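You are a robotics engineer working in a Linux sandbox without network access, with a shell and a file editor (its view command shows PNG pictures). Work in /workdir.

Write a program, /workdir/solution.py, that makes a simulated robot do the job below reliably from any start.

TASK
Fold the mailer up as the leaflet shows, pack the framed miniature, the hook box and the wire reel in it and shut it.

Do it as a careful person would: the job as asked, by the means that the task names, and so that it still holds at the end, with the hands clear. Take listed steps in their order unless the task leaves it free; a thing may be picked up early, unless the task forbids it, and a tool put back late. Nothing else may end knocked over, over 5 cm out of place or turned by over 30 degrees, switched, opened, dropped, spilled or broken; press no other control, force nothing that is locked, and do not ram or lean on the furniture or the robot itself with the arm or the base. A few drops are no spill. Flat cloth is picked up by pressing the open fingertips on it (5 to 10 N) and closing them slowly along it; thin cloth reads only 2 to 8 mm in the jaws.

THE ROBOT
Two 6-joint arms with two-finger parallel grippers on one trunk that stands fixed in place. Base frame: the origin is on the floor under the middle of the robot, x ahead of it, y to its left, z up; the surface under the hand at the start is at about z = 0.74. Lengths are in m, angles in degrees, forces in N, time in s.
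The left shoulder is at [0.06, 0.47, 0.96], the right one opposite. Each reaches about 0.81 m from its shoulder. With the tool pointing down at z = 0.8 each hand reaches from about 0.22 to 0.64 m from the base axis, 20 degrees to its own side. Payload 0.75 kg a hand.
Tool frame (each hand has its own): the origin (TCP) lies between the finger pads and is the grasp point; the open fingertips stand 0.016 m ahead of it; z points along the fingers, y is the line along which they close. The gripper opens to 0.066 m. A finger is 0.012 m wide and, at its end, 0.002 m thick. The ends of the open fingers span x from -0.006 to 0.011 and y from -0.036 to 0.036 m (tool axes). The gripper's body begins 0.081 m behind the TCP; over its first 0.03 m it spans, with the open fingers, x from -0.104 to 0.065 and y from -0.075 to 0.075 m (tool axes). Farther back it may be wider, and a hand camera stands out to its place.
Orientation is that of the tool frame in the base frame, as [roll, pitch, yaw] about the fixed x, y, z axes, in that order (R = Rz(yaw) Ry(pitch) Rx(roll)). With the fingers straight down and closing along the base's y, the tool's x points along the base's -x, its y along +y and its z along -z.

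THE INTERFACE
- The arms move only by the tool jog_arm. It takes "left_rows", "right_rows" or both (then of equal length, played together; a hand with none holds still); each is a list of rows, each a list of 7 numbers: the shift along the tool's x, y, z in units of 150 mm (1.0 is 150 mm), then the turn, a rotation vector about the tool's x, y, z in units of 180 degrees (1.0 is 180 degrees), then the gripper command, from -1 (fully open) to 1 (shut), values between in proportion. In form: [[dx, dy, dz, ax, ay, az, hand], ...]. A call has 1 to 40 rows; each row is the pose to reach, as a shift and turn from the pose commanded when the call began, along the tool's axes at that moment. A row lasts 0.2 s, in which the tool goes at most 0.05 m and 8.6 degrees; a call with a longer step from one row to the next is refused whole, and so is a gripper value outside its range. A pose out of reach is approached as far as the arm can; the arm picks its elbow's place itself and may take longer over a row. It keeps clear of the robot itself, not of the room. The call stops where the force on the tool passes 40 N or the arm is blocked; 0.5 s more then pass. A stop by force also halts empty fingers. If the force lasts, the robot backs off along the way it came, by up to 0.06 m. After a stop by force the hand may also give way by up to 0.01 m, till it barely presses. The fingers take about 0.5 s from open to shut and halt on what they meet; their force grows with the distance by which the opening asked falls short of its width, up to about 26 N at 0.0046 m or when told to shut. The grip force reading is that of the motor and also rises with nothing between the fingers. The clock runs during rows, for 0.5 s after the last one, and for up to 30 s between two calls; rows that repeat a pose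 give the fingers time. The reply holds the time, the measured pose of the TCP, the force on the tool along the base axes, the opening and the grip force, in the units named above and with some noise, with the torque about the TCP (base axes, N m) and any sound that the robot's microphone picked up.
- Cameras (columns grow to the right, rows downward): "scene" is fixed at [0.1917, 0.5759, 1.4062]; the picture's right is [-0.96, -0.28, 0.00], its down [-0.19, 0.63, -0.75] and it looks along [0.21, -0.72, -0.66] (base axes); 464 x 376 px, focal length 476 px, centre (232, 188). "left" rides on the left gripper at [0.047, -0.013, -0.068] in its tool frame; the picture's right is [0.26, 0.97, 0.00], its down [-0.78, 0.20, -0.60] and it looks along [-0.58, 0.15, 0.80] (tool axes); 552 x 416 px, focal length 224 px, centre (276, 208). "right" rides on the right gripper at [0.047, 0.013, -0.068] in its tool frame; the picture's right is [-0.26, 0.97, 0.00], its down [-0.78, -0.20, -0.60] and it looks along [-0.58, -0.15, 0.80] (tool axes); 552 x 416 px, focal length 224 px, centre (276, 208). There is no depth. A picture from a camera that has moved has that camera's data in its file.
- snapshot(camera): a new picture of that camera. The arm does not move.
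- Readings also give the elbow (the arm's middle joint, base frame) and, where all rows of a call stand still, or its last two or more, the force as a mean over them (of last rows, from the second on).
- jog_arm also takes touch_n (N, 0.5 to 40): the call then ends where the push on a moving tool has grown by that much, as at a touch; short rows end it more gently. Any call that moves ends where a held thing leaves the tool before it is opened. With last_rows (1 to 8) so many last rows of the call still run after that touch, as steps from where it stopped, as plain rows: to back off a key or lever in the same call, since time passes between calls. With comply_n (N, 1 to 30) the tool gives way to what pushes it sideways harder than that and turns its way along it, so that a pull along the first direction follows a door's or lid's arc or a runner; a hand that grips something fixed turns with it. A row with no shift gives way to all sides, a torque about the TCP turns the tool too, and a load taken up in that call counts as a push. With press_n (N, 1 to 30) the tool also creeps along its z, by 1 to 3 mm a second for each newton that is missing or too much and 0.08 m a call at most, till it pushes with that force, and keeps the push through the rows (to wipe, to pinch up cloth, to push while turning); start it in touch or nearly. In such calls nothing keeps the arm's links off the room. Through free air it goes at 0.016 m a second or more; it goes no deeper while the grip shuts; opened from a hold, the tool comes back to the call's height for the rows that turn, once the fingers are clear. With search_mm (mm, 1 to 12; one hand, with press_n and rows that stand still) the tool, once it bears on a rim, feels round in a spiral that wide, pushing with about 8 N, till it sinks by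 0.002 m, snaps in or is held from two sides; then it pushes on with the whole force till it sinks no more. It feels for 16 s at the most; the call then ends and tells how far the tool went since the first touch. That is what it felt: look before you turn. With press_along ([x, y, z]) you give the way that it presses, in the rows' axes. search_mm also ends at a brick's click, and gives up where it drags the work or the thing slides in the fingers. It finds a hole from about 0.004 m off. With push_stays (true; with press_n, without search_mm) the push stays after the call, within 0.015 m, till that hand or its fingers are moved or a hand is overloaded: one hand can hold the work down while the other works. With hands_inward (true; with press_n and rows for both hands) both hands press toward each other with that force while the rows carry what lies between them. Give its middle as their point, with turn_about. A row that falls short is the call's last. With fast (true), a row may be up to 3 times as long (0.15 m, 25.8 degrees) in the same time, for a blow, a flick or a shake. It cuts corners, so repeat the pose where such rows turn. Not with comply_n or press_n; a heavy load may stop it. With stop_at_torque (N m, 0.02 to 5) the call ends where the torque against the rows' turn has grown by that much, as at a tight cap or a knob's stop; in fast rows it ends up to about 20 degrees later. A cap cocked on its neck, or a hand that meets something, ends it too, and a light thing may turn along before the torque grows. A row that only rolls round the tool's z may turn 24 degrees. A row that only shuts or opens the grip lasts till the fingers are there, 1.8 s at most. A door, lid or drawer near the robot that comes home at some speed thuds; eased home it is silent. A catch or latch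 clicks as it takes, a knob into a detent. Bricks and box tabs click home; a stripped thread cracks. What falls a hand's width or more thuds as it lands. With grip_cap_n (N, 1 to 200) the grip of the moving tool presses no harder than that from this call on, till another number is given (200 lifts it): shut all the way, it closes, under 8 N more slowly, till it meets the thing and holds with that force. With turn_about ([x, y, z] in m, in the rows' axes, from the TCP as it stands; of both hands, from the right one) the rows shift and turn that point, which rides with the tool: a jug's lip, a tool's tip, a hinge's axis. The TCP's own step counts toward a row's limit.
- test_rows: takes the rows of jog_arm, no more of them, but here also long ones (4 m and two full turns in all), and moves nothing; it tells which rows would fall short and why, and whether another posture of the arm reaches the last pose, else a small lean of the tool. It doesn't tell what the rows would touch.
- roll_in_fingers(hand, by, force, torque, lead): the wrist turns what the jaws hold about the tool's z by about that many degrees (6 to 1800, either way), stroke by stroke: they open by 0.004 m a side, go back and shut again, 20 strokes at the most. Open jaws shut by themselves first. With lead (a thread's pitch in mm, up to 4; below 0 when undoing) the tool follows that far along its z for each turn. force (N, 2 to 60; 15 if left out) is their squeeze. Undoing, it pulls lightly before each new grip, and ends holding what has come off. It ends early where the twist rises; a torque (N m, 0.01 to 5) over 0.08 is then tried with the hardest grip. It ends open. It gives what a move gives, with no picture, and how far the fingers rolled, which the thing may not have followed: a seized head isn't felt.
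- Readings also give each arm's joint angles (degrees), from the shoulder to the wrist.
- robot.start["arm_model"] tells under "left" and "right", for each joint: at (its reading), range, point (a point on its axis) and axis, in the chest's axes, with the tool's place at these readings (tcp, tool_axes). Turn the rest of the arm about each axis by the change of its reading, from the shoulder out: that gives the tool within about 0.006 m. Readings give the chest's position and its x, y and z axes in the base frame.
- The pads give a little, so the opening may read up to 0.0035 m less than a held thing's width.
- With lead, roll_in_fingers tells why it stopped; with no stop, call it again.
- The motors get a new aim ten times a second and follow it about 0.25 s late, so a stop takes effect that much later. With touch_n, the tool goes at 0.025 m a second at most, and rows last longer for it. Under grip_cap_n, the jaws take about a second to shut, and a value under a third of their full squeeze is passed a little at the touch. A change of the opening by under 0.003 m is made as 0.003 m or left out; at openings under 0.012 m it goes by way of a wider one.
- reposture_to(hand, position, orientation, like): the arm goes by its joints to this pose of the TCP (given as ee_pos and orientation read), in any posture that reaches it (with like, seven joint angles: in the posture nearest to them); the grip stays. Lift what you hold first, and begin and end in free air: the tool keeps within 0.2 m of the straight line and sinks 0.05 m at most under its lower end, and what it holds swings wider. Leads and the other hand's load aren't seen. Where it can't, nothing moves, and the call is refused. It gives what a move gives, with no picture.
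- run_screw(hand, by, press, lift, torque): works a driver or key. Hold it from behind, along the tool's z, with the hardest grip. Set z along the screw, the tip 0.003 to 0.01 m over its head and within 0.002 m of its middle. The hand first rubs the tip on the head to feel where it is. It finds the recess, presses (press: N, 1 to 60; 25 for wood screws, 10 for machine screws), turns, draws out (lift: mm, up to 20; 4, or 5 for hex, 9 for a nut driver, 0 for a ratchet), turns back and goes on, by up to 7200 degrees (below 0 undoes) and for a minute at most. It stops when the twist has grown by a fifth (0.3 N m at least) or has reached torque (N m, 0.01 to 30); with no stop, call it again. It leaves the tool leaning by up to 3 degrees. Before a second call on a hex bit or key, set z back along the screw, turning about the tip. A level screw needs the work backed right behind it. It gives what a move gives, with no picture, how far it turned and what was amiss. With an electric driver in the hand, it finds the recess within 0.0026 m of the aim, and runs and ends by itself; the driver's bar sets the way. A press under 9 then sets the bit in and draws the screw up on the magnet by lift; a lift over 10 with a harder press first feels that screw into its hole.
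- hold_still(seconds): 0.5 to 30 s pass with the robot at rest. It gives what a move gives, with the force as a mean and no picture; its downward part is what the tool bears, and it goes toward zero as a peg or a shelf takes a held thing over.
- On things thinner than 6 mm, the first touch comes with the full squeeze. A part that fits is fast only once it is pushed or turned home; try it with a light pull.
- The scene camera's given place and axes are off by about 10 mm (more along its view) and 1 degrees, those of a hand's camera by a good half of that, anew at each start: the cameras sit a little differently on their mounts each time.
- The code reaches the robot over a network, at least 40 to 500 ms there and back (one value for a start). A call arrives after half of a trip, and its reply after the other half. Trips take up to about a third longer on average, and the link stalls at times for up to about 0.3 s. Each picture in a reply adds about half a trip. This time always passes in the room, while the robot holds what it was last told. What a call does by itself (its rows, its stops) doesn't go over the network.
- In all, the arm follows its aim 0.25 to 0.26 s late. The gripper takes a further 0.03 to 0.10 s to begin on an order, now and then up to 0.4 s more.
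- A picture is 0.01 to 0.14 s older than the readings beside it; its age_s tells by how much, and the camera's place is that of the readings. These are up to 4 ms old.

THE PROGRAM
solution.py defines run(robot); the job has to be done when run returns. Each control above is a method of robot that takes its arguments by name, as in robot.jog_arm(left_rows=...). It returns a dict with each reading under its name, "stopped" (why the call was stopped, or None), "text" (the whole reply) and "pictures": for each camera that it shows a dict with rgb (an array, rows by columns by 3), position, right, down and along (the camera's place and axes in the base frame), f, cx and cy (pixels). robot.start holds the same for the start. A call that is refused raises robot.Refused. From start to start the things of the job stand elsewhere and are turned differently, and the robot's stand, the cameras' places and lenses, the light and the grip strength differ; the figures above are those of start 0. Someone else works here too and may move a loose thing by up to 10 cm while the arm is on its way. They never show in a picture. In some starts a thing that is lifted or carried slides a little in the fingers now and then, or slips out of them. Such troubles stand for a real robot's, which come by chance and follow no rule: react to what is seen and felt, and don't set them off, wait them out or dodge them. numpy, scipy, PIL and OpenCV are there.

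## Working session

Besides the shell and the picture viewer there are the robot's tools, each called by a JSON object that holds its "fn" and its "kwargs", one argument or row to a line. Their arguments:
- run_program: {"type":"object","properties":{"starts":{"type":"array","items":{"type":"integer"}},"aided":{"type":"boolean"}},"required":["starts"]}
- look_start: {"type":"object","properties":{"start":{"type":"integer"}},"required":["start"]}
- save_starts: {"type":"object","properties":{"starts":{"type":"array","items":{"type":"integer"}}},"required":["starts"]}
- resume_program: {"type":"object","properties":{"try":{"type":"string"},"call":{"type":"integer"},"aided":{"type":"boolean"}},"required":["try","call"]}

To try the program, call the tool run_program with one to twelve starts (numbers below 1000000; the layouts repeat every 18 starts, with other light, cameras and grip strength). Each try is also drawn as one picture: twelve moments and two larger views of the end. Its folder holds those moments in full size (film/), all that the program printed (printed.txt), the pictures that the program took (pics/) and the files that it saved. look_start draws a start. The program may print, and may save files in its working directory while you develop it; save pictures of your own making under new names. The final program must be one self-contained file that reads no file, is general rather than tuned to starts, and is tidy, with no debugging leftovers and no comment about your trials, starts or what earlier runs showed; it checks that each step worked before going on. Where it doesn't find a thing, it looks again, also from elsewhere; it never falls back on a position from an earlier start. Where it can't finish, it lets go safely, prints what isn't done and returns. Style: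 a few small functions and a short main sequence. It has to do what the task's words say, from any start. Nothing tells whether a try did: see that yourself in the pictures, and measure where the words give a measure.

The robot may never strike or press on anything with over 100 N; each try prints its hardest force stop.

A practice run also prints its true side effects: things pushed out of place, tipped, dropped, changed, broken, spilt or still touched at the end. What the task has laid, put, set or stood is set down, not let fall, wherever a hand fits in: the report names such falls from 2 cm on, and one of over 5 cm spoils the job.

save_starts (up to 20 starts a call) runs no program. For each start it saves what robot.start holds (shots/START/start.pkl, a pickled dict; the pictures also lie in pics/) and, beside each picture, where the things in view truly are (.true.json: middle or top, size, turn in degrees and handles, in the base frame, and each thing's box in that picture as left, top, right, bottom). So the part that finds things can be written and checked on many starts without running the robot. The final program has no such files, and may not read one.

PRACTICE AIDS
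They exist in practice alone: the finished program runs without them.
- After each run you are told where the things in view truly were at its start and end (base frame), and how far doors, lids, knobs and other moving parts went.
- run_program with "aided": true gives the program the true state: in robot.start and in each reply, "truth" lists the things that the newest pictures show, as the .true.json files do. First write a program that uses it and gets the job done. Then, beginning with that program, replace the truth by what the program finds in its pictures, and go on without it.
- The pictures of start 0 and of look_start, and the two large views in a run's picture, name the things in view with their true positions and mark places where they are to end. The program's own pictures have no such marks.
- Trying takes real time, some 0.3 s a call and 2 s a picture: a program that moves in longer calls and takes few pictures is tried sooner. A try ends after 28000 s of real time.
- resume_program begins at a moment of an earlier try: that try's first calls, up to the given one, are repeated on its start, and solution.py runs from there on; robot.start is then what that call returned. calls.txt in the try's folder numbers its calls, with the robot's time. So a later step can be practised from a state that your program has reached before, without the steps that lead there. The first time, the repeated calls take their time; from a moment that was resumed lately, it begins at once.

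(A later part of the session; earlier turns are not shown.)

View /workdir/v/h.png

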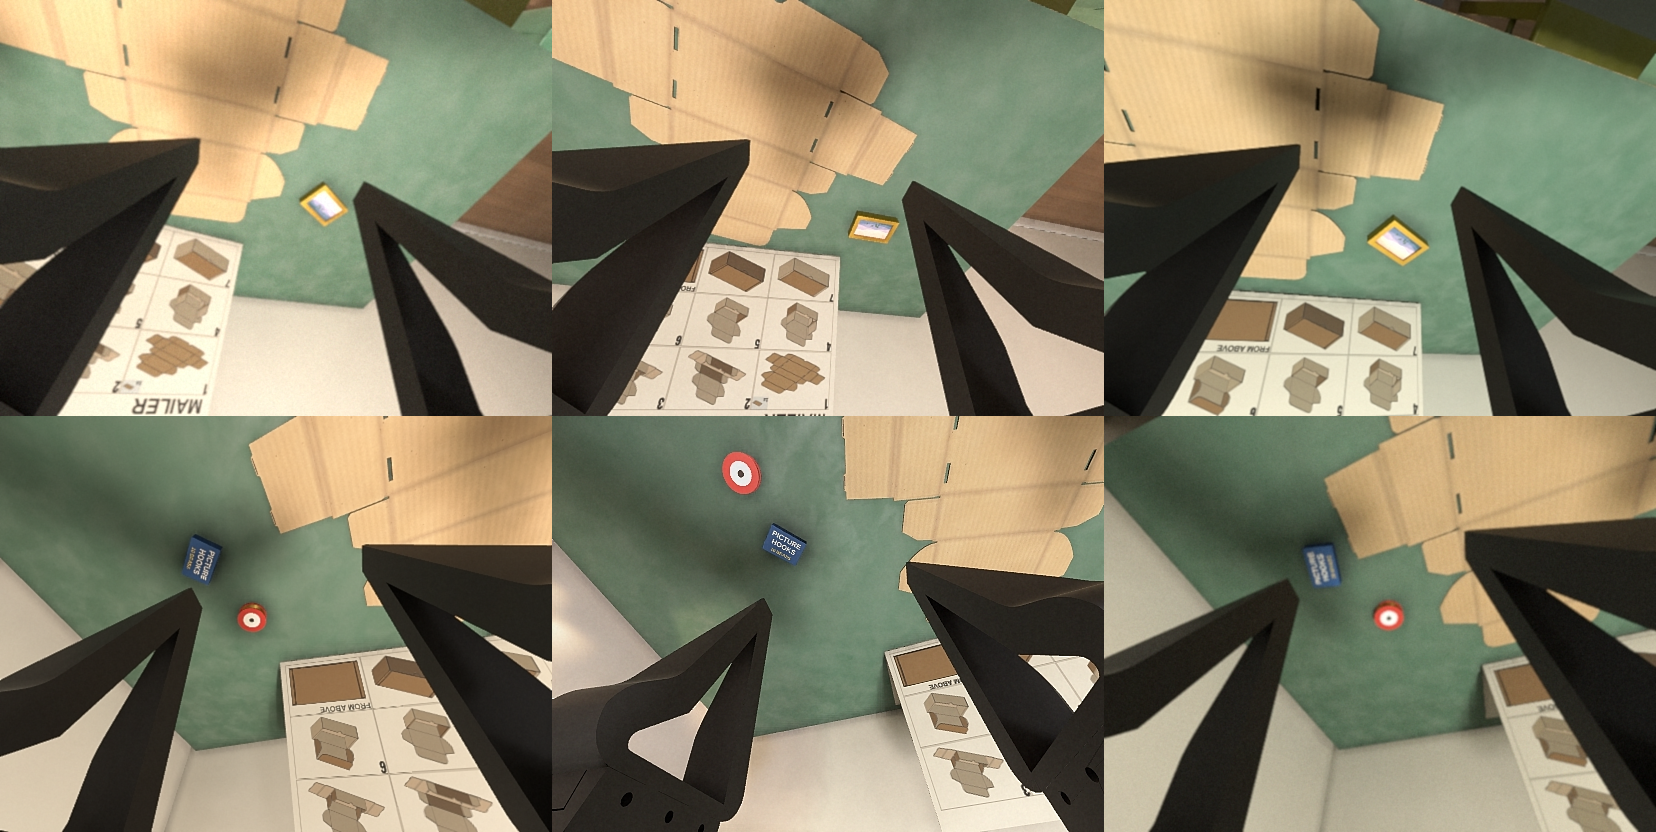

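```bash
cd /workdir; cat > lib0.py <<'EOF'
import numpy as np, cv2, pickle
from scipy.spatial.transform import Rotation as Rot, Slerp
np.set_printoptions(precision=4, suppress=True, linewidth=160)
def rpy(o): return Rot.from_euler('xyz', o, degrees=True).as_matrix()
def to_rpy(R): return Rot.from_matrix(R).as_euler('xyz', degrees=True)
def rot(ax, deg):
    ax=np.asarray(ax,float); return Rot.from_rotvec(ax/np.linalg.norm(ax)*np.radians(deg)).as_matrix()
DOWN=np.diag([-1.,1,-1])
X,Y,Z=np.eye(3)
class Bot:
    def __init__(s, robot):
        s.r=robot; s.last=robot.start
        s.cmd={h:s.meas(h) for h in ('left','right')}
        s.grip={'left':-1.,'right':-1.}
    def meas(s,h): return np.array(s.last[h+'_ee_pos']), rpy(s.last[h+'_orientation'])
    def path(s,h,way,step=0.03,turn=7.):
        p,R=s.cmd[h]; g=s.grip[h]; out=[]
        for w in way:
            p1=np.array(w[0],float); R1=w[1]; g=w[2] if len(w)>2 and w[2] is not None else g
            rv=Rot.from_matrix(R.T@R1).as_rotvec()
            n=max(1,int(np.ceil(max(np.linalg.norm(p1-p)/step,np.degrees(np.linalg.norm(rv))/turn))))
            for i in range(1,n+1): out.append((p+(p1-p)*i/n, R@Rot.from_rotvec(rv*i/n).as_matrix(), g))
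            p,R=p1,R1
        return out
    def go(s,left=None,right=None,step=0.03,turn=7.,**kw):
        P={h:s.path(h,w,step,turn) for h,w in (('left',left),('right',right)) if w}
        n=max(len(v) for v in P.values())
        for h in P: P[h]+= [P[h][-1]]*(n-len(P[h]))
        for k in range(0,n,40):
            a={}
            for h in P:
                p0,R0=s.cmd[h]
                a[h+'_rows']=[[*map(float,R0.T@(p-p0)/0.15),*map(float,Rot.from_matrix(R0.T@R).as_rotvec()/np.pi),float(g)] for p,R,g in P[h][k:k+40]]
            s.last=s.r.jog_arm(**a,**kw)
            for h in P:
                p,R,g=P[h][k:k+40][-1]; s.cmd[h]=(p,R); s.grip[h]=g
            if s.last['stopped']:
                print('STOP',s.last['stopped'])
                for h in P: s.cmd[h]=s.meas(h)
                break
        return s.last
    def rep(s,h,p,R,**kw):
        s.last=s.r.reposture_to(hand=h,position=[float(v) for v in p],orientation=[float(v) for v in to_rpy(R)],**kw)
        s.cmd[h]=(np.array(p,float),R); return s.last
    def err(s,h):
        p,R=s.meas(h); p0,R0=s.cmd[h]
        return (p-p0)*1000, np.degrees(Rot.from_matrix(R@R0.T).as_rotvec())
EOF
cat > e1.py <<'EOF'
def run(robot):
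    b=Bot(robot)
    print([a for a in dir(robot) if not a.startswith('_')])
    print(robot.start.keys())
    r=b.go(left=[([0.42,0.0,0.98],rot(Y,-35)@DOWN)], right=[([0.35,-0.42,1.0],DOWN)])
    print(r['text']); print(r.keys(), r['pictures'].keys()); print(b.err('left'),b.err('right'))
    r=robot.snapshot(camera='left'); print(r['text'], r.keys())
    for p,a in [([0.56,0.02,0.97],-65),([0.60,-0.08,0.95],-65),([0.60,0.05,0.90],-65),([0.60,-0.08,0.88],-65)]:
        r=b.go(left=[(p,rot(Y,a)@DOWN)]); print(r['text'], b.err('left'))
        robot.snapshot(camera='left')
    for p,a in [([0.42,-0.06,1.05],-20),([0.42,-0.09,0.92],-15),([0.56,-0.09,0.92],-15)]:
        r=b.go(left=[(p,rot(Y,a)@DOWN)]); print(r['text'], b.err('left'))
        robot.snapshot(camera='left')
    r=b.rep('left',[0.35,0.35,1.0],DOWN); print(r['text'], b.err('left'))
    r=robot.snapshot(camera='scene')
    print(r.get('truth'))
    print(robot.test_rows(left_rows=[[0,0,0,0,0,0,-1],[-5,0,0,0,0,0,-1]]))
EOF
cat lib0.py e1.py > solution.py
```

```text
(no output)
```

{"fn": "run_program", "kwargs": {
  "starts": [0],
  "aided": true
}}

```text
start 0: the program ran to its end; ended at 16 s after 19 calls; force stops 0; side effects: none; picture: runs/002_start0/film.png
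truly, at the start (base frame, m): mailer middle [0.347, -0.091, 0.741], turned -91.0 degrees; framed miniature middle [0.506, 0.205, 0.748], turned 32.0 degrees; mailer inside top [0.351, -0.091, 0.743], turned -91.0 degrees; hook box middle [0.554, -0.313, 0.748], turned -148.0 degrees; wire reel middle [0.465, -0.297, 0.748], turned 95.0 degrees; mailer left outer wall middle [0.35, 0.044, 0.741], turned to -0.0 degrees (shut 90.0, open 0.0); mailer left wall top middle [0.35, 0.079, 0.741], turned to 0.0 degrees (shut 90.0, open 0.0); mailer left inner wall middle [0.351, 0.113, 0.741], turned to 0.0 degrees (shut 90.0, open 0.0); mailer left back ear middle [0.433, 0.031, 0.741], turned to 0.0 degrees (shut 90.0, open 0.0); mailer right back ear middle [0.428, -0.216, 0.741], turned to 0.0 degrees (shut 90.0, open 0.0); mailer left front ear middle [0.265, 0.035, 0.741], turned to -0.0 degrees (shut 90.0, open 0.0); mailer right wall top middle [0.343, -0.261, 0.741], turned to 0.0 degrees (shut 90.0, open 0.0); mailer right inner wall middle [0.342, -0.295, 0.741], turned to 0.0 degrees (shut 90.0, open 0.0); mailer right outer wall middle [0.343, -0.226, 0.741], turned to -0.0 degrees (shut 90.0, open 0.0); mailer right lid wing middle [0.514, -0.21, 0.741], turned to 0.0 degrees (shut 90.0, open 0.0); mailer back wall middle [0.432, -0.093, 0.741], turned to -0.0 degrees (shut 90.0, open 0.0)
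truly, at the end (base frame, m): mailer middle [0.347, -0.091, 0.741], turned -91.0 degrees; framed miniature middle [0.506, 0.205, 0.748], turned 32.0 degrees; mailer inside top [0.351, -0.091, 0.743], turned -91.0 degrees; hook box middle [0.554, -0.313, 0.748], turned -148.0 degrees; wire reel middle [0.465, -0.297, 0.748], turned 95.0 degrees; mailer right inner wall middle [0.342, -0.295, 0.741], turned to 0.0 degrees (shut 90.0, open 0.0); mailer right wall top middle [0.343, -0.261, 0.741], turned to 0.0 degrees (shut 90.0, open 0.0); mailer right outer wall middle [0.343, -0.226, 0.741], turned to -0.0 degrees (shut 90.0, open 0.0); mailer right back ear middle [0.428, -0.216, 0.741], turned to 0.0 degrees (shut 90.0, open 0.0); mailer right front ear middle [0.26, -0.213, 0.741], turned to -0.0 degrees (shut 90.0, open 0.0); mailer left inner wall middle [0.351, 0.113, 0.741], turned to 0.0 degrees (shut 90.0, open 0.0); mailer right lid wing middle [0.514, -0.21, 0.741], turned to 0.0 degrees (shut 90.0, open 0.0); mailer left wall top middle [0.35, 0.079, 0.741], turned to 0.0 degrees (shut 90.0, open 0.0); mailer left outer wall middle [0.35, 0.044, 0.741], turned to -0.0 degrees (shut 90.0, open 0.0); mailer left front ear middle [0.265, 0.035, 0.741], turned to -0.0 degrees (shut 90.0, open 0.0); mailer left back ear middle [0.433, 0.031, 0.741], turned to 0.0 degrees (shut 90.0, open 0.0)
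truly, parts that move: mailer left outer wall turns from 90 (shut) to 0 (open) degrees: -0 at the start, -0 to -0 on the way, -0 at the end; mailer left wall top turns from 90 (shut) to 0 (open) degrees: 0 at the start, 0 to 0 on the way, 0 at the end; mailer left inner wall turns from 90 (shut) to 0 (open) degrees: 0 at the start, 0 to 0 on the way, 0 at the end; mailer left back ear turns from 90 (shut) to 0 (open) degrees: 0 at the start, 0 to 0 on the way, 0 at the end; mailer right back ear turns from 90 (shut) to 0 (open) degrees: 0 at the start, 0 to 0 on the way, 0 at the end; mailer left front ear turns from 90 (shut) to 0 (open) degrees: -0 at the start, -0 to -0 on the way, -0 at the end; mailer right wall top turns from 90 (shut) to 0 (open) degrees: 0 at the start, 0 to 0 on the way, 0 at the end; mailer right inner wall turns from 90 (shut) to 0 (open) degrees: 0 at the start, 0 to 0 on the way, 0 at the end
_z': [0.74, 0.757]}, {'name': 'mailer right inner wall', 'centre': [0.342, -0.295, 0.741], 'handles': [[0.341, -0.318, 0.741]], 'moves': 'turns', 'axis': [-1.0, 0.02, 0.0], 'pivot': [0.343, -0.264, 0.741], 'now': 0.0, 'shut_open': [90.0, 0.0]}, {'name': 'mailer right wall top', 'centre': [0.343, -0.261, 0.741], 'moves': 'turns', 'axis': [-1.0, 0.02, 0.0], 'pivot': [0.343, -0.257, 0.741], 'now': 0.0, 'shut_open': [90.0, 0.0]}, {'name': 'mailer right outer wall', 'centre': [0.343, -0.226, 0.741], 'moves': 'turns', 'axis': [-1.0, 0.02, 0.0], 'pivot': [0.344, -0.194, 0.741], 'now': -0.0, 'shut_open': [90.0, 0.0]}, {'name': 'mailer right back ear', 'centre': [0.428, -0.216, 0.741], 'handles': [[0.424, -0.234, 0.741]], 'moves': 'turns', 'axis': [-1.0, 0.02, 0.0], 'pivot': [0.43, -0.193, 0.741], 'now': 0.0, 'shut_open': [90.0, 0.0]}, {'name': 'mailer right front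 ear', 'centre': [0.26, -0.213, 0.741], 'handles': [[0.263, -0.231, 0.741]], 'moves': 'turns', 'axis': [-1.0, 0.02, 0.0], 'pivot': [0.258, -0.189, 0.741], 'now': -0.0, 'shut_open': [90.0, 0.0]}, {'name': 'mailer left inner wall', 'centre': [0.351, 0.113, 0.741], 'handles': [[0.352, 0.137, 0.741]], 'moves': 'turns', 'axis': [1.0, -0.02, 0.0], 'pivot': [0.35, 0.082, 0.741], 'now': 0.0, 'shut_open': [90.0, 0.0]}, {'name': 'mailer right lid wing', 'centre': [0.514, -0.21, 0.741], 'handles': [[0.523, -0.233, 0.741]], 'moves': 'turns', 'axis': [-1.0, 0.02, 0.0], 'pivot': [0.512, -0.187, 0.741], 'now': 0.0, 'shut_open': [90.0, 0.0]}, {'name': 'mailer left wall top', 'centre': [0.35, 0.079, 0.741], 'moves': 'turns', 'axis': [1.0, -0.02, 0.0], 'pivot': [0.35, 0.075, 0.741], 'now': 0.0, 'shut_open': [90.0, 0.0]}, {'name': 'mailer left outer wall', 'centre': [0.35, 0.044, 0.741], 'moves': 'turns', 'axis': [1.0, -0.02, 0.0], 'pivot': [0.349, 0.012, 0.741], 'now': -0.0, 'shut_open': [90.0, 0.0]}, {'name': 'mailer left front ear', 'centre': [0.265, 0.035, 0.741], 'handles': [[0.269, 0.053, 0.741]], 'moves': 'turns', 'axis': [1.0, -0.02, 0.0], 'pivot': [0.263, 0.011, 0.741], 'now': -0.0, 'shut_open': [90.0, 0.0]}, {'name': 'mailer left back ear', 'centre': [0.433, 0.031, 0.741], 'handles': [[0.43, 0.049, 0.741]], 'moves': 'turns', 'axis': [1.0, -0.02, 0.0], 'pivot': [0.435, 0.007, 0.741], 'now': 0.0, 'shut_open': [90.0, 0.0]}, {'name': 'mailer back wall', 'centre': [0.432, -0.093, 0.741], 'moves': 'turns', 'axis': [-0.02, -1.0, 0.0], 'pivot': [0.4, -0.092, 0.741], 'now': -0.0, 'shut_open': [90.0, 0.0]}], 'pictures': {}}
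```

```bash
cd /workdir; ls -R runs/002_start0 | head -70; cat runs/002_start0/calls.txt | cut -c1-200; cut -c1-400 runs/002_start0/printed.txt | head -120
```

```text
runs/002_start0:
calls.txt
film
film.png
pics
printed.txt
solution.py

runs/002_start0/film:
00_0s.png
01_0s.png
02_6s.png
03_6s.png
04_6s.png
05_12s.png
06_12s.png
07_16s.png
08_16s.png
09_16s.png
10_16s.png
11_16s.png

runs/002_start0/pics:
000_left.json
000_left.png
000_right.json
000_right.png
000_scene.json
000_scene.png
002_left.json
002_left.png
004_left.json
004_left.png
006_left.json
006_left.png
009_left.json
009_left.png
011_left.json
011_left.png
013_left.json
013_left.png
016_left.json
016_left.png
018_left.json
018_left.png
020_scene.json
020_scene.png
1 1.8 s jog_arm
2 1.8 s snapshot
3 3.4 s jog_arm
4 3.5 s snapshot
5 4.6 s jog_arm
6 4.7 s snapshot
7 6.4 s jog_arm
8 6.5 s snapshot
9 8.1 s jog_arm
10 8.2 s snapshot
11 10.5 s jog_arm
12 10.5 s snapshot
13 12.1 s jog_arm
14 12.2 s snapshot
15 13.0 s jog_arm
16 13.1 s snapshot
17 15.8 s reposture_to
18 15.8 s snapshot
19 15.9 s test_rows
['Refused', 'start']
dict_keys(['stopped', 'text', 'clock', 'left_ee_pos', 'left_orientation', 'left_ft_force', 'left_ft_torque', 'left_width', 'left_grasp_force', 'left_joint angles', 'left_elbow', 'right_ee_pos', 'right_orientation', 'right_ft_force', 'right_ft_torque', 'right_width', 'right_grasp_force', 'right_joint angles', 'right_elbow', 'chest position', 'chest axes', 'truth', 'pictures', 'arm_model'])
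clock: 1.8
left_ee_pos: [0.4198, 0.0, 0.9745]
left_orientation: [179.6, 34.3, 179.8]
left_ft_force: [2.7, -6.1, 0.8]
left_ft_torque: [0.03, 0.04, -0.02]
left_width: 0.0659
left_grasp_force: 0.0
left_joint angles: [62.3, 38.2, 0.0, 55.4, -31.8, 71.9, 68.4]
left_elbow: [0.168, 0.264, 1.1591]
right_ee_pos: [0.3527, -0.4178, 0.999]
right_orientation: [179.5, -0.1, 179.9]
right_ft_force: [3.4, 0.6, -0.3]
right_ft_torque: [-0.04, 0.03, -0.05]
right_width: 0.0659
right_grasp_force: 0.0
right_joint angles: [9.8, -10.3, 0.0, 113.2, 0.5, 77.1, 9.7]
right_elbow: [0.0653, -0.4691, 1.266]
left joints allow a turn about the tool's z of: [240.0, -100.0]
right joints allow a turn about the tool's z of: [160.0, -180.0]
chest position: [0.0001, -0.0, 0.96]
chest axes: [[1.0, 0.0, 0.0], [0.0, 1.0, 0.0], [0.0, 0.0, 1.0]]
dict_keys(['stopped', 'text', 'clock', 'left_ee_pos', 'left_orientation', 'left_ft_force', 'left_ft_torque', 'left_width', 'left_grasp_force', 'left_joint angles', 'left_elbow', 'right_ee_pos', 'right_orientation', 'right_ft_force', 'right_ft_torque', 'right_width', 'right_grasp_force', 'right_joint angles', 'right_elbow', "left joints allow a turn about the tool's z of", "right joints allow a tur
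(array([-0.2,  0. , -5.5]), array([0.3303, 0.6994, 0.0274])) (array([ 2.7,  2.2, -1. ]), array([ 0.5001,  0.0996, -0.1004]))
taken dict_keys(['stopped', 'text', 'taken', 'truth', 'pictures'])
clock: 3.4
left_ee_pos: [0.5576, 0.0228, 0.9704]
left_orientation: [179.9, 64.1, -179.9]
left_ft_force: [-4.3, 4.8, 0.5]
left_ft_torque: [0.06, 0.05, -0.01]
left_width: 0.0659
left_grasp_force: 0.0
left_joint angles: [54.6, 45.9, 0.0, 57.3, -67.3, 52.8, 87.0]
left_elbow: [0.2088, 0.261, 1.1262]
right_ee_pos: [0.3522, -0.4178, 0.9987]
right_orientation: [179.5, -0.1, 179.9]
right_ft_force: [4.0, 0.2, 0.7]
right_ft_torque: [-0.03, 0.06, -0.03]
right_width: 0.0659
right_grasp_force: 0.0
right_joint angles: [9.7, -10.3, 0.0, 113.3, 0.6, 77.1, 9.6]
right_elbow: [0.0653, -0.4691, 1.266]
left joints allow a turn about the tool's z of: [260.0, -80.0]
chest position: [0.0001, -0.0, 0.96]
chest axes: [[1.0, 0.0, 0.0], [0.0, 1.0, 0.0], [0.0, 0.0, 1.0]] (array([-2.4,  2.8,  0.4]), array([0.0422, 0.9   , 0.1903]))
clock: 4.6
left_ee_pos: [0.5798, -0.0238, 0.9592]
left_orientation: [179.8, 64.3, 179.8]
left_ft_force: [-2.2, 4.4, 2.9]
left_ft_torque: [-0.1, 0.12, -0.03]
left_width: 0.0659
left_grasp_force: 0.0
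left_joint angles: [55.5, 68.9, 0.0, 14.7, -56.6, 62.7, 67.0]
left_elbow: [0.2309, 0.222, 1.0119]
left hand out of reach, approached as far as the arm can: row 2 (row 2: joint 2 at its end (1 is at the shoulder); short by 0.003 m and 0.0 degrees)
right_ee_pos: [0.3522, -0.4181, 0.9989]
right_orientation: [179.5, -0.1, 179.9]
right_ft_force: [3.4, 2.0, 0.7]
right_ft_torque: [-0.06, 0.06, -0.03]
right_width: 0.0659
right_grasp_force: 0.1
right_joint angles: [9.7, -10.4, 0.0, 113.3, 0.6, 77.1, 9.6]
right_elbow: [0.0653, -0.4691, 1.266]
left joints allow a turn about the tool's z of: [240.0, -110.0]
chest position: [-0.0, -0.0, 0.96]
chest axes: [[1.0, 0.0, 0.0001], [0.0, 1.0, 0.0], [-0.0001, 0.0, 1.0]] (array([-20.2,  56.2,   9.2]), array([ 0.0869,  0.6998, -0.0193]))
clock: 6.4
left_ee_pos: [0.5763, 0.1018, 0.8981]
left_orientation: [179.2, 64.1, 179.4]
left_ft_force: [4.7, -4.3, -1.9]
left_ft_torque: [0.04, 0.0, -0.01]
left_width: 0.0659
left_grasp_force: 0.1
left_joint angles: [47.7, 41.9, 0.0, 79.9, -85.3, 42.1, 109.1]
left_elbow: [0.2249, 0.289, 1.1441]
right_ee_pos: [0.3521, -0.4181, 0.9988]
right_orientation: [179.4, -0.1, 179.9]
right_ft_force: [3.7, 1.4, 0.3]
right_ft_torque: [-0.05, 0.03, -0.01]
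right_width: 0.0659
right_grasp_force: 0.2
right_joint angles: [9.7, -10.4, 0.0, 113.4, 0.6, 77.1, 9.6]
right_elbow: [0.064, -0.4691, 1.2658]
left joints allow a turn about the tool's z of: [280.0, -60.0]
chest position: [0.0001, -0.0, 0.96]
chest axes: [[1.0, 0.0, 0.0], [0.0, 1.0, 0.0], [0.0, 0.0, 1.0]] (array([-23.7,  51.8,  -1.9]), array([0.3485, 0.8982, 0.1224]))
clock: 8.1
left_ee_pos: [0.5768, -0.0287, 0.9032]
left_orientation: [-178.1, 65.4, -178.2]
left_ft_force: [-9.1, 13.6, 5.7]
left_ft_torque: [-0.03, 0.1, 0.03]
left_width: 0.0659
left_grasp_force: 0.1
left_joint angles: [56.0, 68.6, 0.0, 26.6, -63.8, 56.7, 80.4]
left_elbow: [0.2278, 0.22, 1.0141]
right_ee_pos: [0.3519, -0.4182, 0.9987]
right_orientation: [179.4, -0.1, 179.9]
right_ft_force: [3.5, 1.4, 1.3]
right_ft_torque: [-0.04, 0.02, 0.0]
right_width: 0.0659
right_grasp_force: 0.0
right_joint angles: [9.7, -10.4, 0.0, 113.4, 0.6, 77.1, 9.6]
right_elbow: [0.064, -0.4691, 1.2658]
left joints allow a turn about the tool's z of: [250.0, -90.0]
chest position: [-0.0, -0.0, 0.96]
chest axes: [[1.0, 0.0, 0.0001], [0.0, 1.0, 0.0], [-0.0001, 0.0, 1.0]] (array([-23.2,  51.3,  23.2]), array([-0.7906, -0.4124,  0.0752]))
clock: 10.5
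left_ee_pos: [0.4269, -0.0032, 1.0337]
left_orientation: [179.7, 26.4, -179.9]
left_ft_force: [-2.4, 4.2, -0.1]
left_ft_torque: [0.02, -0.05, 0.04]
left_width: 0.0659
left_grasp_force: 0.0
left_joint angles: [59.6, 51.4, 0.0, 16.7, -22.9, 97.6, 53.8]
left_elbow: [0.1969, 0.236, 1.101]
left hand out of reach, approached as far as the arm can: row 8 (row 8: the arm is stretched; short by 0.009 m and 2.0 degrees)
right_ee_pos: [0.3517, -0.4183, 0.9986]
right_orientation: [179.4, -0.1, 179.9]
right_ft_force: [2.8, -0.1, 0.6]
```

```bash
cd /workdir; cat > mont.py <<'EOF'
import sys
from PIL import Image, ImageDraw
def mont(files,out,cols=3,scale=1.0,rot=0):
    ims=[Image.open(f).convert('RGB') for f in files]
    if rot: ims=[i.rotate(rot) for i in ims]
    ims=[i.resize((int(i.width*scale),int(i.height*scale)),Image.LANCZOS) for i in ims]
    w=max(i.width for i in ims);h=max(i.height for i in ims)
    cols=min(cols,len(ims))
    W=Image.new('RGB',(w*cols,h*((len(ims)+cols-1)//cols)))
    d=ImageDraw.Draw(W)
    for k,i in enumerate(ims):
        W.paste(i,((k%cols)*w,(k//cols)*h)); d.text(((k%cols)*w+3,(k//cols)*h+3),files[k].split('/')[-1],fill=(255,0,255))
    W.save(out)
if __name__=='__main__':
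    mont(sys.argv[5:],sys.argv[1],int(sys.argv[2]),float(sys.argv[3]),int(sys.argv[4]))
EOF
P=runs/002_start0/pics; python3 mont.py v/a.png 2 1.5 180 $P/004_left.png $P/006_left.png $P/009_left.png $P/011_left.png; python3 mont.py v/b.png 2 1.3 0 $P/013_left.png $P/016_left.png $P/018_left.png $P/020_scene.png; grep -n "out of reach\|array" runs/002_start0/printed.txt | cut -c1-250; tail -n1 runs/002_start0/printed.txt | cut -c1-900
```

```text
25:(array([-0.2,  0. , -5.5]), array([0.3303, 0.6994, 0.0274])) (array([ 2.7,  2.2, -1. ]), array([ 0.5001,  0.0996, -0.1004]))
46:chest axes: [[1.0, 0.0, 0.0], [0.0, 1.0, 0.0], [0.0, 0.0, 1.0]] (array([-2.4,  2.8,  0.4]), array([0.0422, 0.9   , 0.1903]))
56:left hand out of reach, approached as far as the arm can: row 2 (row 2: joint 2 at its end (1 is at the shoulder); short by 0.003 m and 0.0 degrees)
67:chest axes: [[1.0, 0.0, 0.0001], [0.0, 1.0, 0.0], [-0.0001, 0.0, 1.0]] (array([-20.2,  56.2,   9.2]), array([ 0.0869,  0.6998, -0.0193]))
87:chest axes: [[1.0, 0.0, 0.0], [0.0, 1.0, 0.0], [0.0, 0.0, 1.0]] (array([-23.7,  51.8,  -1.9]), array([0.3485, 0.8982, 0.1224]))
107:chest axes: [[1.0, 0.0, 0.0001], [0.0, 1.0, 0.0], [-0.0001, 0.0, 1.0]] (array([-23.2,  51.3,  23.2]), array([-0.7906, -0.4124,  0.0752]))
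117:left hand out of reach, approached as far as the arm can: row 8 (row 8: the arm is stretched; short by 0.009 m and 2.0 degrees)
128:chest axes: [[1.0, 0.0, 0.0], [0.0, 1.0, 0.0], [0.0, 0.0, 1.0]] (array([  6.9,  56.8, -16.3]), array([ 0.2815, -6.3997,  0.2181]))
148:chest axes: [[1.0, 0.0, 0.0], [0.0, 1.0, 0.0], [0.0, 0.0, 1.0]] (array([ 17.2,  51.5, -10.7]), array([-0.3086, -6.799 , -0.4943]))
158:left hand out of reach, approached as far as the arm can: row 1 (row 1: the arm is stretched; short by 0.03 m and 0.0 degrees)
169:chest axes: [[1.0, 0.0, 0.0], [0.0, 1.0, 0.0], [0.0, 0.0, 1.0]] (array([-122.7,   51.3,  -16.4]), array([-0.0288, -6.6   , -0.4994]))
188:chest axes: [[1.0, 0.0, 0.0], [0.0, 1.0, 0.0], [0.0, 0.0, 1.0]] (array([-0.4, -1.3, -6.5]), array([ 0.7017,  0.9988, -0.2061]))
{'stopped': None, 'text': 'left hand would fall short: row 2 (row 2: the arm is stretched; short by 0.494 m and 0.0 degrees; no clear posture reaches the last pose from here)', 'left hand would fall short': 'row 2 (row 2: the arm is stretched; short by 0.494 m and 0.0 degrees; no clear posture reaches the last pose from here)', 'truth': [{'name': 'mailer', 'centre': [0.347, -0.091, 0.741], 'size': [0.206, 0.108, 0.003], 'yaw': -91.0, 'tilt': 0, 'foot_top_z': [0.74, 0.743]}, {'name': 'framed miniature', 'centre': [0.506, 0.205, 0.748], 'size': [0.084, 0.058, 0.016], 'yaw': 32.0, 'tilt': 0, 'foot_top_z': [0.74, 0.756]}, {'name': 'hook box', 'centre': [0.554, -0.313, 0.748], 'size': [0.055, 0.038, 0.017], 'yaw': -148.0, 'tilt': 0, 'foot_top_z': [0.74, 0.757]}, {'name': 'wire reel', 'centre': [0.465, -0.297, 0.748], 'size': [0.044, 0.044, 0.017], 'yaw': 95.0, 'tilt': 0, 'foot_top_z': [0.74, 
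```

View /workdir/v/a.png

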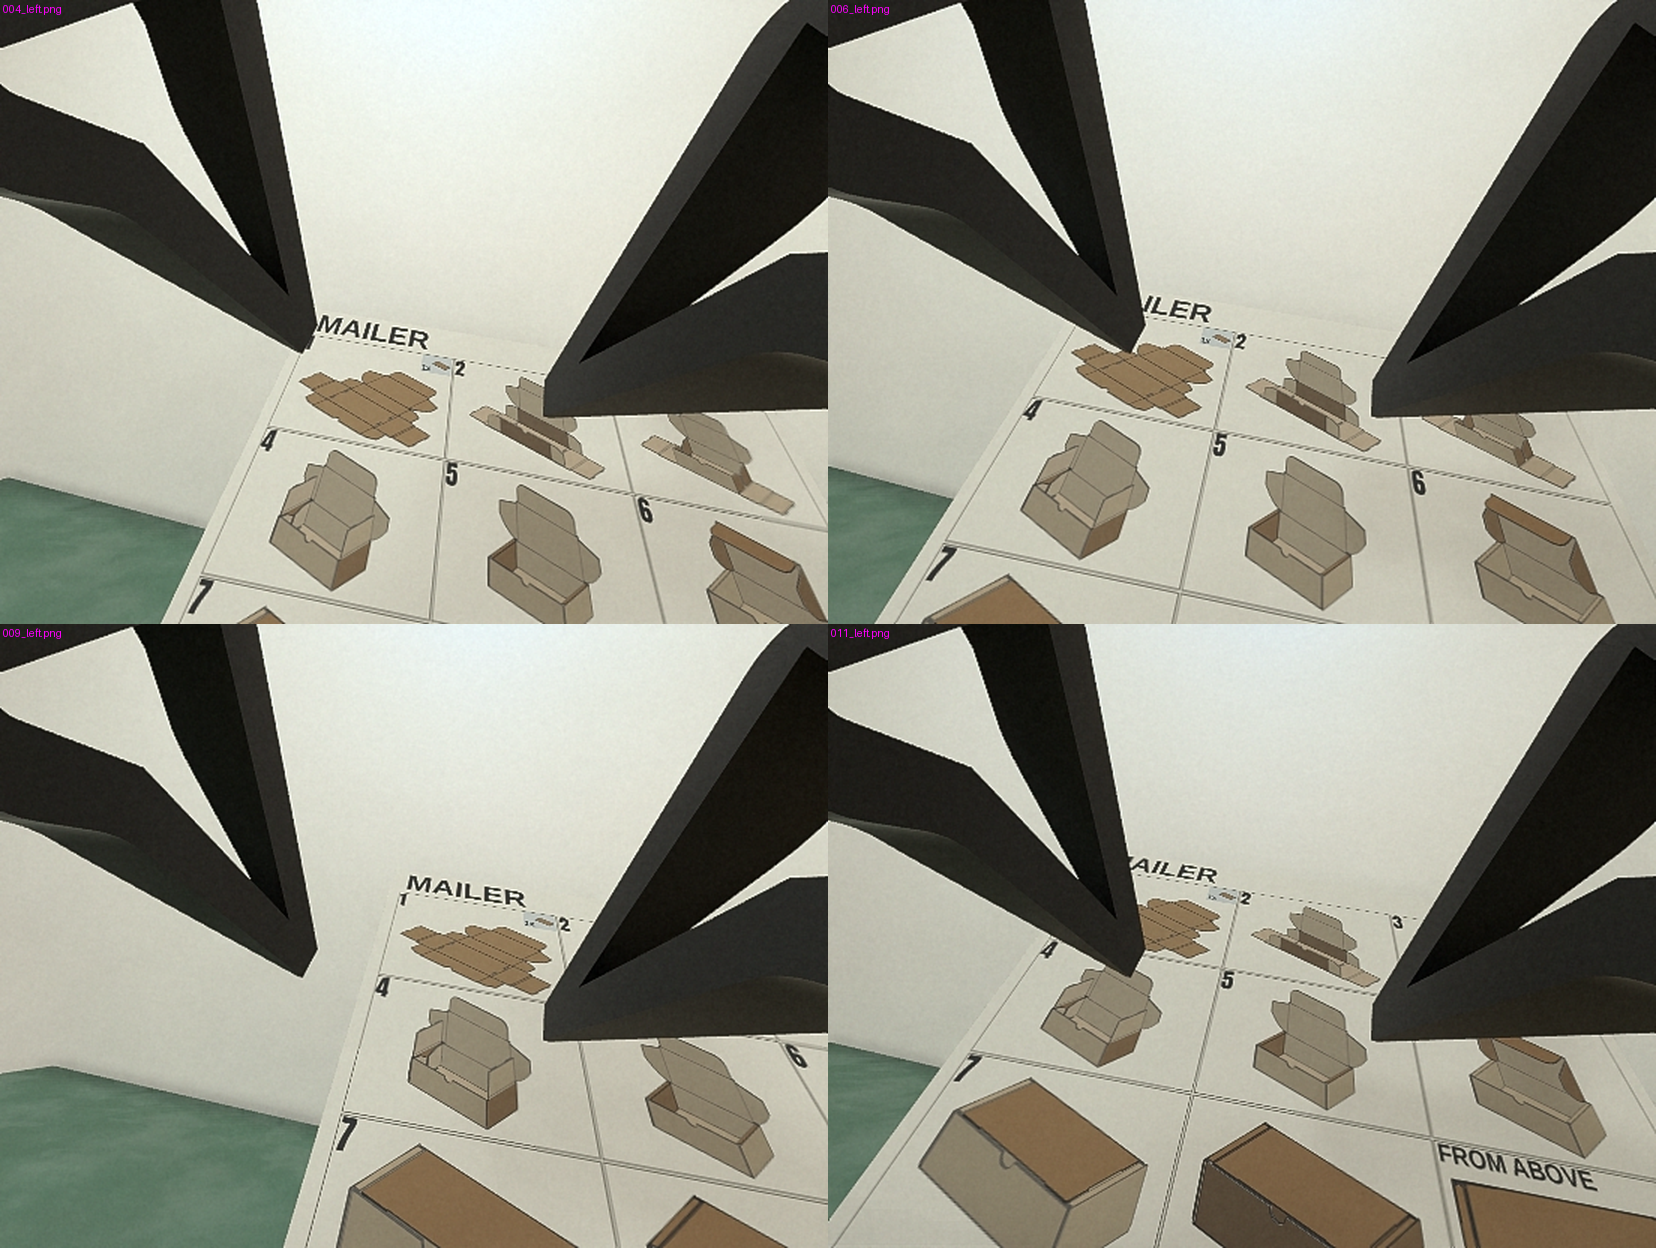

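View /workdir/v/b.png

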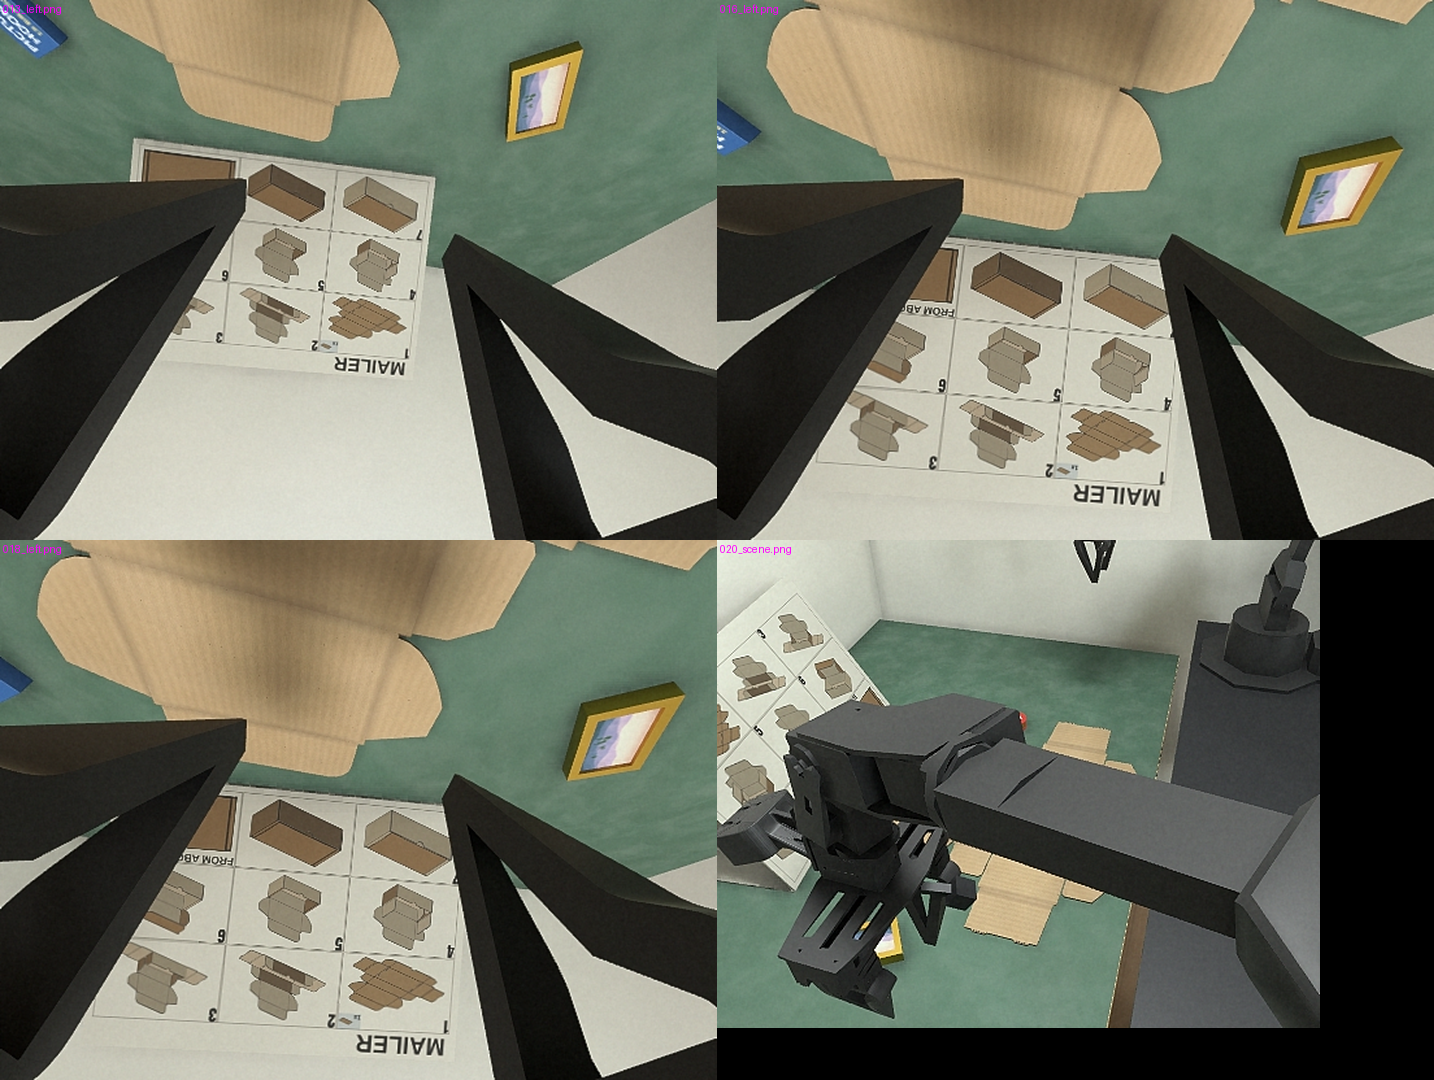

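```bash
cd /workdir; pip list 2>/dev/null | head -40; which gcc g++ cc clang; cat > kin.py <<'EOF'
SHOULDER={'left':np.array([0.06,0.47,0.96]),'right':np.array([0.06,-0.47,0.96])}
def ik(h,p,R):
    """elbow-up joint angles (waist, shoulder, elbow, wrist pitch) or None"""
    w=np.asarray(p)-0.1997*R[:,2]-SHOULDER[h]
    r=np.hypot(w[0],w[1]); d=np.linalg.norm(w); a,b=0.3059,0.3
    if d>a+b-1e-4: return None
    t=np.arctan2(r,w[2]); ua=t-np.arccos((a*a+d*d-b*b)/(2*a*d)); fa=t+np.arccos((b*b+d*d-a*a)/(2*b*d))
    e=np.array([w[0]/r,w[1]/r,0]); n=np.cross(Z,e)
    f=e*np.sin(fa)+Z*np.cos(fa); dn=np.cross(n,f)
    z=R[:,2]; q6=np.degrees(np.arccos(np.clip(z@f,-1,1)))
    q5=np.degrees(np.arctan2(z@n,z@dn))
    n2=np.cross(f,z); n2/=np.linalg.norm(n2)
    q7=np.degrees(np.arctan2(np.cross(n2,R[:,1])@z,n2@R[:,1]))
    q2=np.degrees(ua)-11.31
    return np.array([np.degrees(np.arctan2(w[1],w[0])),q2,np.degrees(fa)-q2,q5,q6,q7])
EOF
cat lib0.py kin.py > /tmp/t.py; cat >> /tmp/t.py <<'EOF'
print(ik('left',[0.3508, 0.0299, 0.9838],rpy([178.9, -0.8, 179.7])))
print(ik('left',[0.5763, 0.1018, 0.8981],rpy([179.2, 64.1, 179.4])))
print(ik('right',[0.4087, -0.2745, 0.9896],rpy([-179.3, -1.0, -179.9])))
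print(ik('left',[0.36,0.10,0.95],rot(X,-70)@DOWN), ik('right',[0.36,-0.07,0.95],rot(X,70)@DOWN))
EOF
python3 /tmp/t.py
```

```text
[-56.5247  38.3985  46.7015  -0.0537  96.2591 -56.2223]
[ -47.6326   41.8153   80.0191   85.4547   42.0518 -109.3158]
[29.3385  9.6354 91.2069 -0.1242 80.3722 29.2544]
[-31.2917  15.9954 119.3788 -97.5974  54.1068  42.1839] [ 35.2913  18.2835 115.5301  99.5508  51.0579 -40.7765]which: no gcc in (/usr/local/sbin:/usr/local/bin:/usr/sbin:/usr/bin:/sbin:/bin)
which: no g++ in (/usr/local/sbin:/usr/local/bin:/usr/sbin:/usr/bin:/sbin:/bin)
which: no cc in (/usr/local/sbin:/usr/local/bin:/usr/sbin:/usr/bin:/sbin:/bin)
which: no clang in (/usr/local/sbin:/usr/local/bin:/usr/sbin:/usr/bin:/sbin:/bin)
```

```bash
cd /workdir; python3 -c "
import json,numpy as np,collections
np.set_printoptions(precision=2,suppress=True)
A=collections.defaultdict(lambda: collections.defaultdict(list))
for i in range(18):
    T={}
    for c in ['scene','left','right']:
        for t in json.load(open(f'shots/{i}/pics/000_{c}.true.json'))['things']: T[t['name']]=t
    m=T['mailer']; c=np.array(m['centre'])
    d=np.array(T['mailer left inner wall']['centre'])-c
    if 'mailer right inner wall' in T: d=np.array(T['mailer left inner wall']['centre'])-np.array(T['mailer right inner wall']['centre'])
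    ey=d/np.linalg.norm(d); ex=np.array([ey[1],-ey[0],0]); R=np.array([ex,ey,[0,0,1]])
    for n,t in T.items():
        if not n.startswith('mailer '): continue
        for k in ('centre','pivot','top'):
            if k in t: A[n][k].append(R@(np.array(t[k])-c)*1000)
        if 'handles' in t: A[n]['h'].append(R@(np.array(t['handles'][0])-c)*1000)
for n in sorted(A): print(n,len(list(A[n].values())[0]),{k:np.mean(v,0)[:2] for k,v in A[n].items()})
"
cat > e2.py <<'EOF'
def run(robot):
    b=Bot(robot)
    def snap(c):
        r=robot.snapshot(camera=c); 
        log.append((c,{k:v for k,v in r['pictures'][c].items()},{k:v for k,v in b.last.items() if k!='pictures'},r.get('truth')))
    log=[]
    b.go(left=[([0.30,0.30,1.0],DOWN)])
    for p,a,yw in [([0.25,-0.09,1.05],10,0),([0.27,-0.2,0.92],20,0),([0.27,-0.02,0.92],20,0),([0.42,-0.12,0.92],20,0),([0.22,-0.1,0.90],25,0),([0.32,-0.12,0.84],15,0)]:
        r=b.go(right=[(p,rot(Z,yw)@rot(Y,a)@DOWN)]); print(b.err('right'), 'reach' in r['text'])
        snap('right')
    # look at the left gripper with the right camera
    b.go(right=[([0.36,-0.14,0.95],DOWN)])
    Rr=rot(X,80)@rot(Z,0)@DOWN
    r=b.go(right=[([0.40,-0.07,0.96],Rr)]); print(b.err('right'), 'reach' in r['text'])
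    for yw,g in [(0,-1),(0,1),(90,1),(90,-1),(-90,1)]:
        R=rot(Z,yw)@DOWN
        r=b.go(left=[([0.39,0.12,0.91],R,g)]*4); print(b.err('left'), 'reach' in r['text'], r['left_width'])
        snap('right'); snap('left')
    pickle.dump(log,open('log.pkl','wb'))
EOF
cat lib0.py kin.py e2.py > solution.py
```

```text
Traceback (most recent call last):
  File "<string>", line 10, in <module>
    d=np.array(T['mailer left inner wall']['centre'])-c
               ~^^^^^^^^^^^^^^^^^^^^^^^^^^
KeyError: 'mailer left inner wall'
```

{"fn": "run_program", "kwargs": {
  "starts": [0],
  "aided": true
}}

```text
start 0: the program ran to its end; ended at 36 s after 30 calls; force stops 0; side effects: none; picture: runs/003_start0/film.png
truly, at the start (base frame, m): mailer middle [0.347, -0.091, 0.741], turned -91.0 degrees; framed miniature middle [0.506, 0.205, 0.748], turned 32.0 degrees; mailer inside top [0.351, -0.091, 0.743], turned -91.0 degrees; hook box middle [0.554, -0.313, 0.748], turned -148.0 degrees; wire reel middle [0.465, -0.297, 0.748], turned 95.0 degrees; mailer left outer wall middle [0.35, 0.044, 0.741], turned to -0.0 degrees (shut 90.0, open 0.0); mailer left wall top middle [0.35, 0.079, 0.741], turned to 0.0 degrees (shut 90.0, open 0.0); mailer left inner wall middle [0.351, 0.113, 0.741], turned to 0.0 degrees (shut 90.0, open 0.0); mailer left back ear middle [0.433, 0.031, 0.741], turned to 0.0 degrees (shut 90.0, open 0.0); mailer right back ear middle [0.428, -0.216, 0.741], turned to 0.0 degrees (shut 90.0, open 0.0); mailer left front ear middle [0.265, 0.035, 0.741], turned to -0.0 degrees (shut 90.0, open 0.0); mailer right wall top middle [0.343, -0.261, 0.741], turned to 0.0 degrees (shut 90.0, open 0.0); mailer right inner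 wall middle [0.342, -0.295, 0.741], turned to 0.0 degrees (shut 90.0, open 0.0); mailer right outer wall middle [0.343, -0.226, 0.741], turned to -0.0 degrees (shut 90.0, open 0.0); mailer right lid wing middle [0.514, -0.21, 0.741], turned to 0.0 degrees (shut 90.0, open 0.0); mailer back wall middle [0.432, -0.093, 0.741], turned to -0.0 degrees (shut 90.0, open 0.0)
truly, at the end (base frame, m): mailer middle [0.347, -0.091, 0.741], turned -91.0 degrees; framed miniature middle [0.506, 0.205, 0.748], turned 32.0 degrees; wire reel middle [0.465, -0.297, 0.748], turned 95.0 degrees; mailer left inner wall middle [0.351, 0.113, 0.741], turned to 0.0 degrees (shut 90.0, open 0.0); mailer left wall top middle [0.35, 0.079, 0.741], turned to 0.0 degrees (shut 90.0, open 0.0); mailer left outer wall middle [0.35, 0.044, 0.741], turned to -0.0 degrees (shut 90.0, open 0.0); mailer left back ear middle [0.433, 0.031, 0.741], turned to 0.0 degrees (shut 90.0, open 0.0); mailer left front ear middle [0.265, 0.035, 0.741], turned to -0.0 degrees (shut 90.0, open 0.0); mailer back wall middle [0.432, -0.093, 0.741], turned to -0.0 degrees (shut 90.0, open 0.0); mailer left lid wing middle [0.519, 0.021, 0.741], turned to 0.0 degrees (shut 90.0, open 0.0); mailer lid middle [0.516, -0.095, 0.741], turned to -0.0 degrees (shut 90.0, open 0.0); mailer right back ear middle [0.428, -0.216, 0.741], turned to 0.0 degrees (shut 90.0, open 0.0); mailer front wall middle [0.261, -0.089, 0.741], turned to 0.0 degrees (shut 90.0, open 0.0); mailer tuck flap middle [0.596, -0.096, 0.741], turned to -0.0 degrees (shut 90.0, open 0.0); mailer leaflet middle [0.757, -0.05, 0.873], turned -85.0 degrees
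truly, parts that move: mailer left outer wall turns from 90 (shut) to 0 (open) degrees: -0 at the start, -0 to -0 on the way, -0 at the end; mailer left wall top turns from 90 (shut) to 0 (open) degrees: 0 at the start, 0 to 0 on the way, 0 at the end; mailer left inner wall turns from 90 (shut) to 0 (open) degrees: 0 at the start, 0 to 0 on the way, 0 at the end; mailer left back ear turns from 90 (shut) to 0 (open) degrees: 0 at the start, 0 to 0 on the way, 0 at the end; mailer right back ear turns from 90 (shut) to 0 (open) degrees: 0 at the start, 0 to 0 on the way, 0 at the end; mailer left front ear turns from 90 (shut) to 0 (open) degrees: -0 at the start, -0 to -0 on the way, -0 at the end; mailer right wall top turns from 90 (shut) to 0 (open) degrees: 0 at the start, 0 to 0 on the way, 0 at the end; mailer right inner wall turns from 90 (shut) to 0 (open) degrees: 0 at the start, 0 to 0 on the way, 0 at the end
(array([-0.8, -4.5, -2.6]), array([-0.5897, -0.7015,  0.4006])) False
(array([3.6, 2.9, 4.2]), array([ 0.0007, -0.8   ,  0.1   ])) False
(array([ 1.6, -2.7, -1.1]), array([-0.659, -0.6  ,  0.236])) False
(array([ 1.4, -0.2,  1.2]), array([-0.3763, -0.0987, -0.2635])) False
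(array([ 0.3,  1. , -6. ]), array([-0.9074, -0.3   ,  0.4202])) False
(array([-3.2,  0.1,  1.1]), array([-0.4826,  0.1013, -0.1702])) False
(array([-1.2,  0.8,  4.3]), array([-0.4989, -0.2026,  0.5991])) False
(array([0. , 2.8, 0.7]), array([-0.2998,  0.2003, -0.0995])) False 0.0659
(array([1.2, 1.5, 0.9]), array([-0.5002, -0.1996, -0.1009])) False 0.0
(array([0.2, 2.4, 1.7]), array([-0.0998,  0.2001, -0.1002])) False 0.0
(array([0.3, 0.6, 1.6]), array([-0.4998,  0.2004, -0.1009])) False 0.0659
(array([0.4, 1.4, 2.1]), array([-0.2004,  0.0991,  0.4998])) False 0.0
```

```bash
cd /workdir; ls runs/*3_start0 runs/*3_start0/pics | head -60
```

```text
runs/003_start0:
calls.txt
film
film.png
log.pkl
pics
printed.txt
solution.py

runs/003_start0/pics:
000_left.json
000_left.png
000_right.json
000_right.png
000_scene.json
000_scene.png
003_right.json
003_right.png
006_right.json
006_right.png
008_right.json
008_right.png
010_right.json
010_right.png
013_right.json
013_right.png
015_right.json
015_right.png
020_right.json
020_right.png
021_left.json
021_left.png
023_right.json
023_right.png
024_left.json
024_left.png
027_right.json
027_right.png
028_left.json
028_left.png
030_right.json
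030_right.png
031_left.json
031_left.png
034_right.json
034_right.png
035_left.json
035_left.png
```

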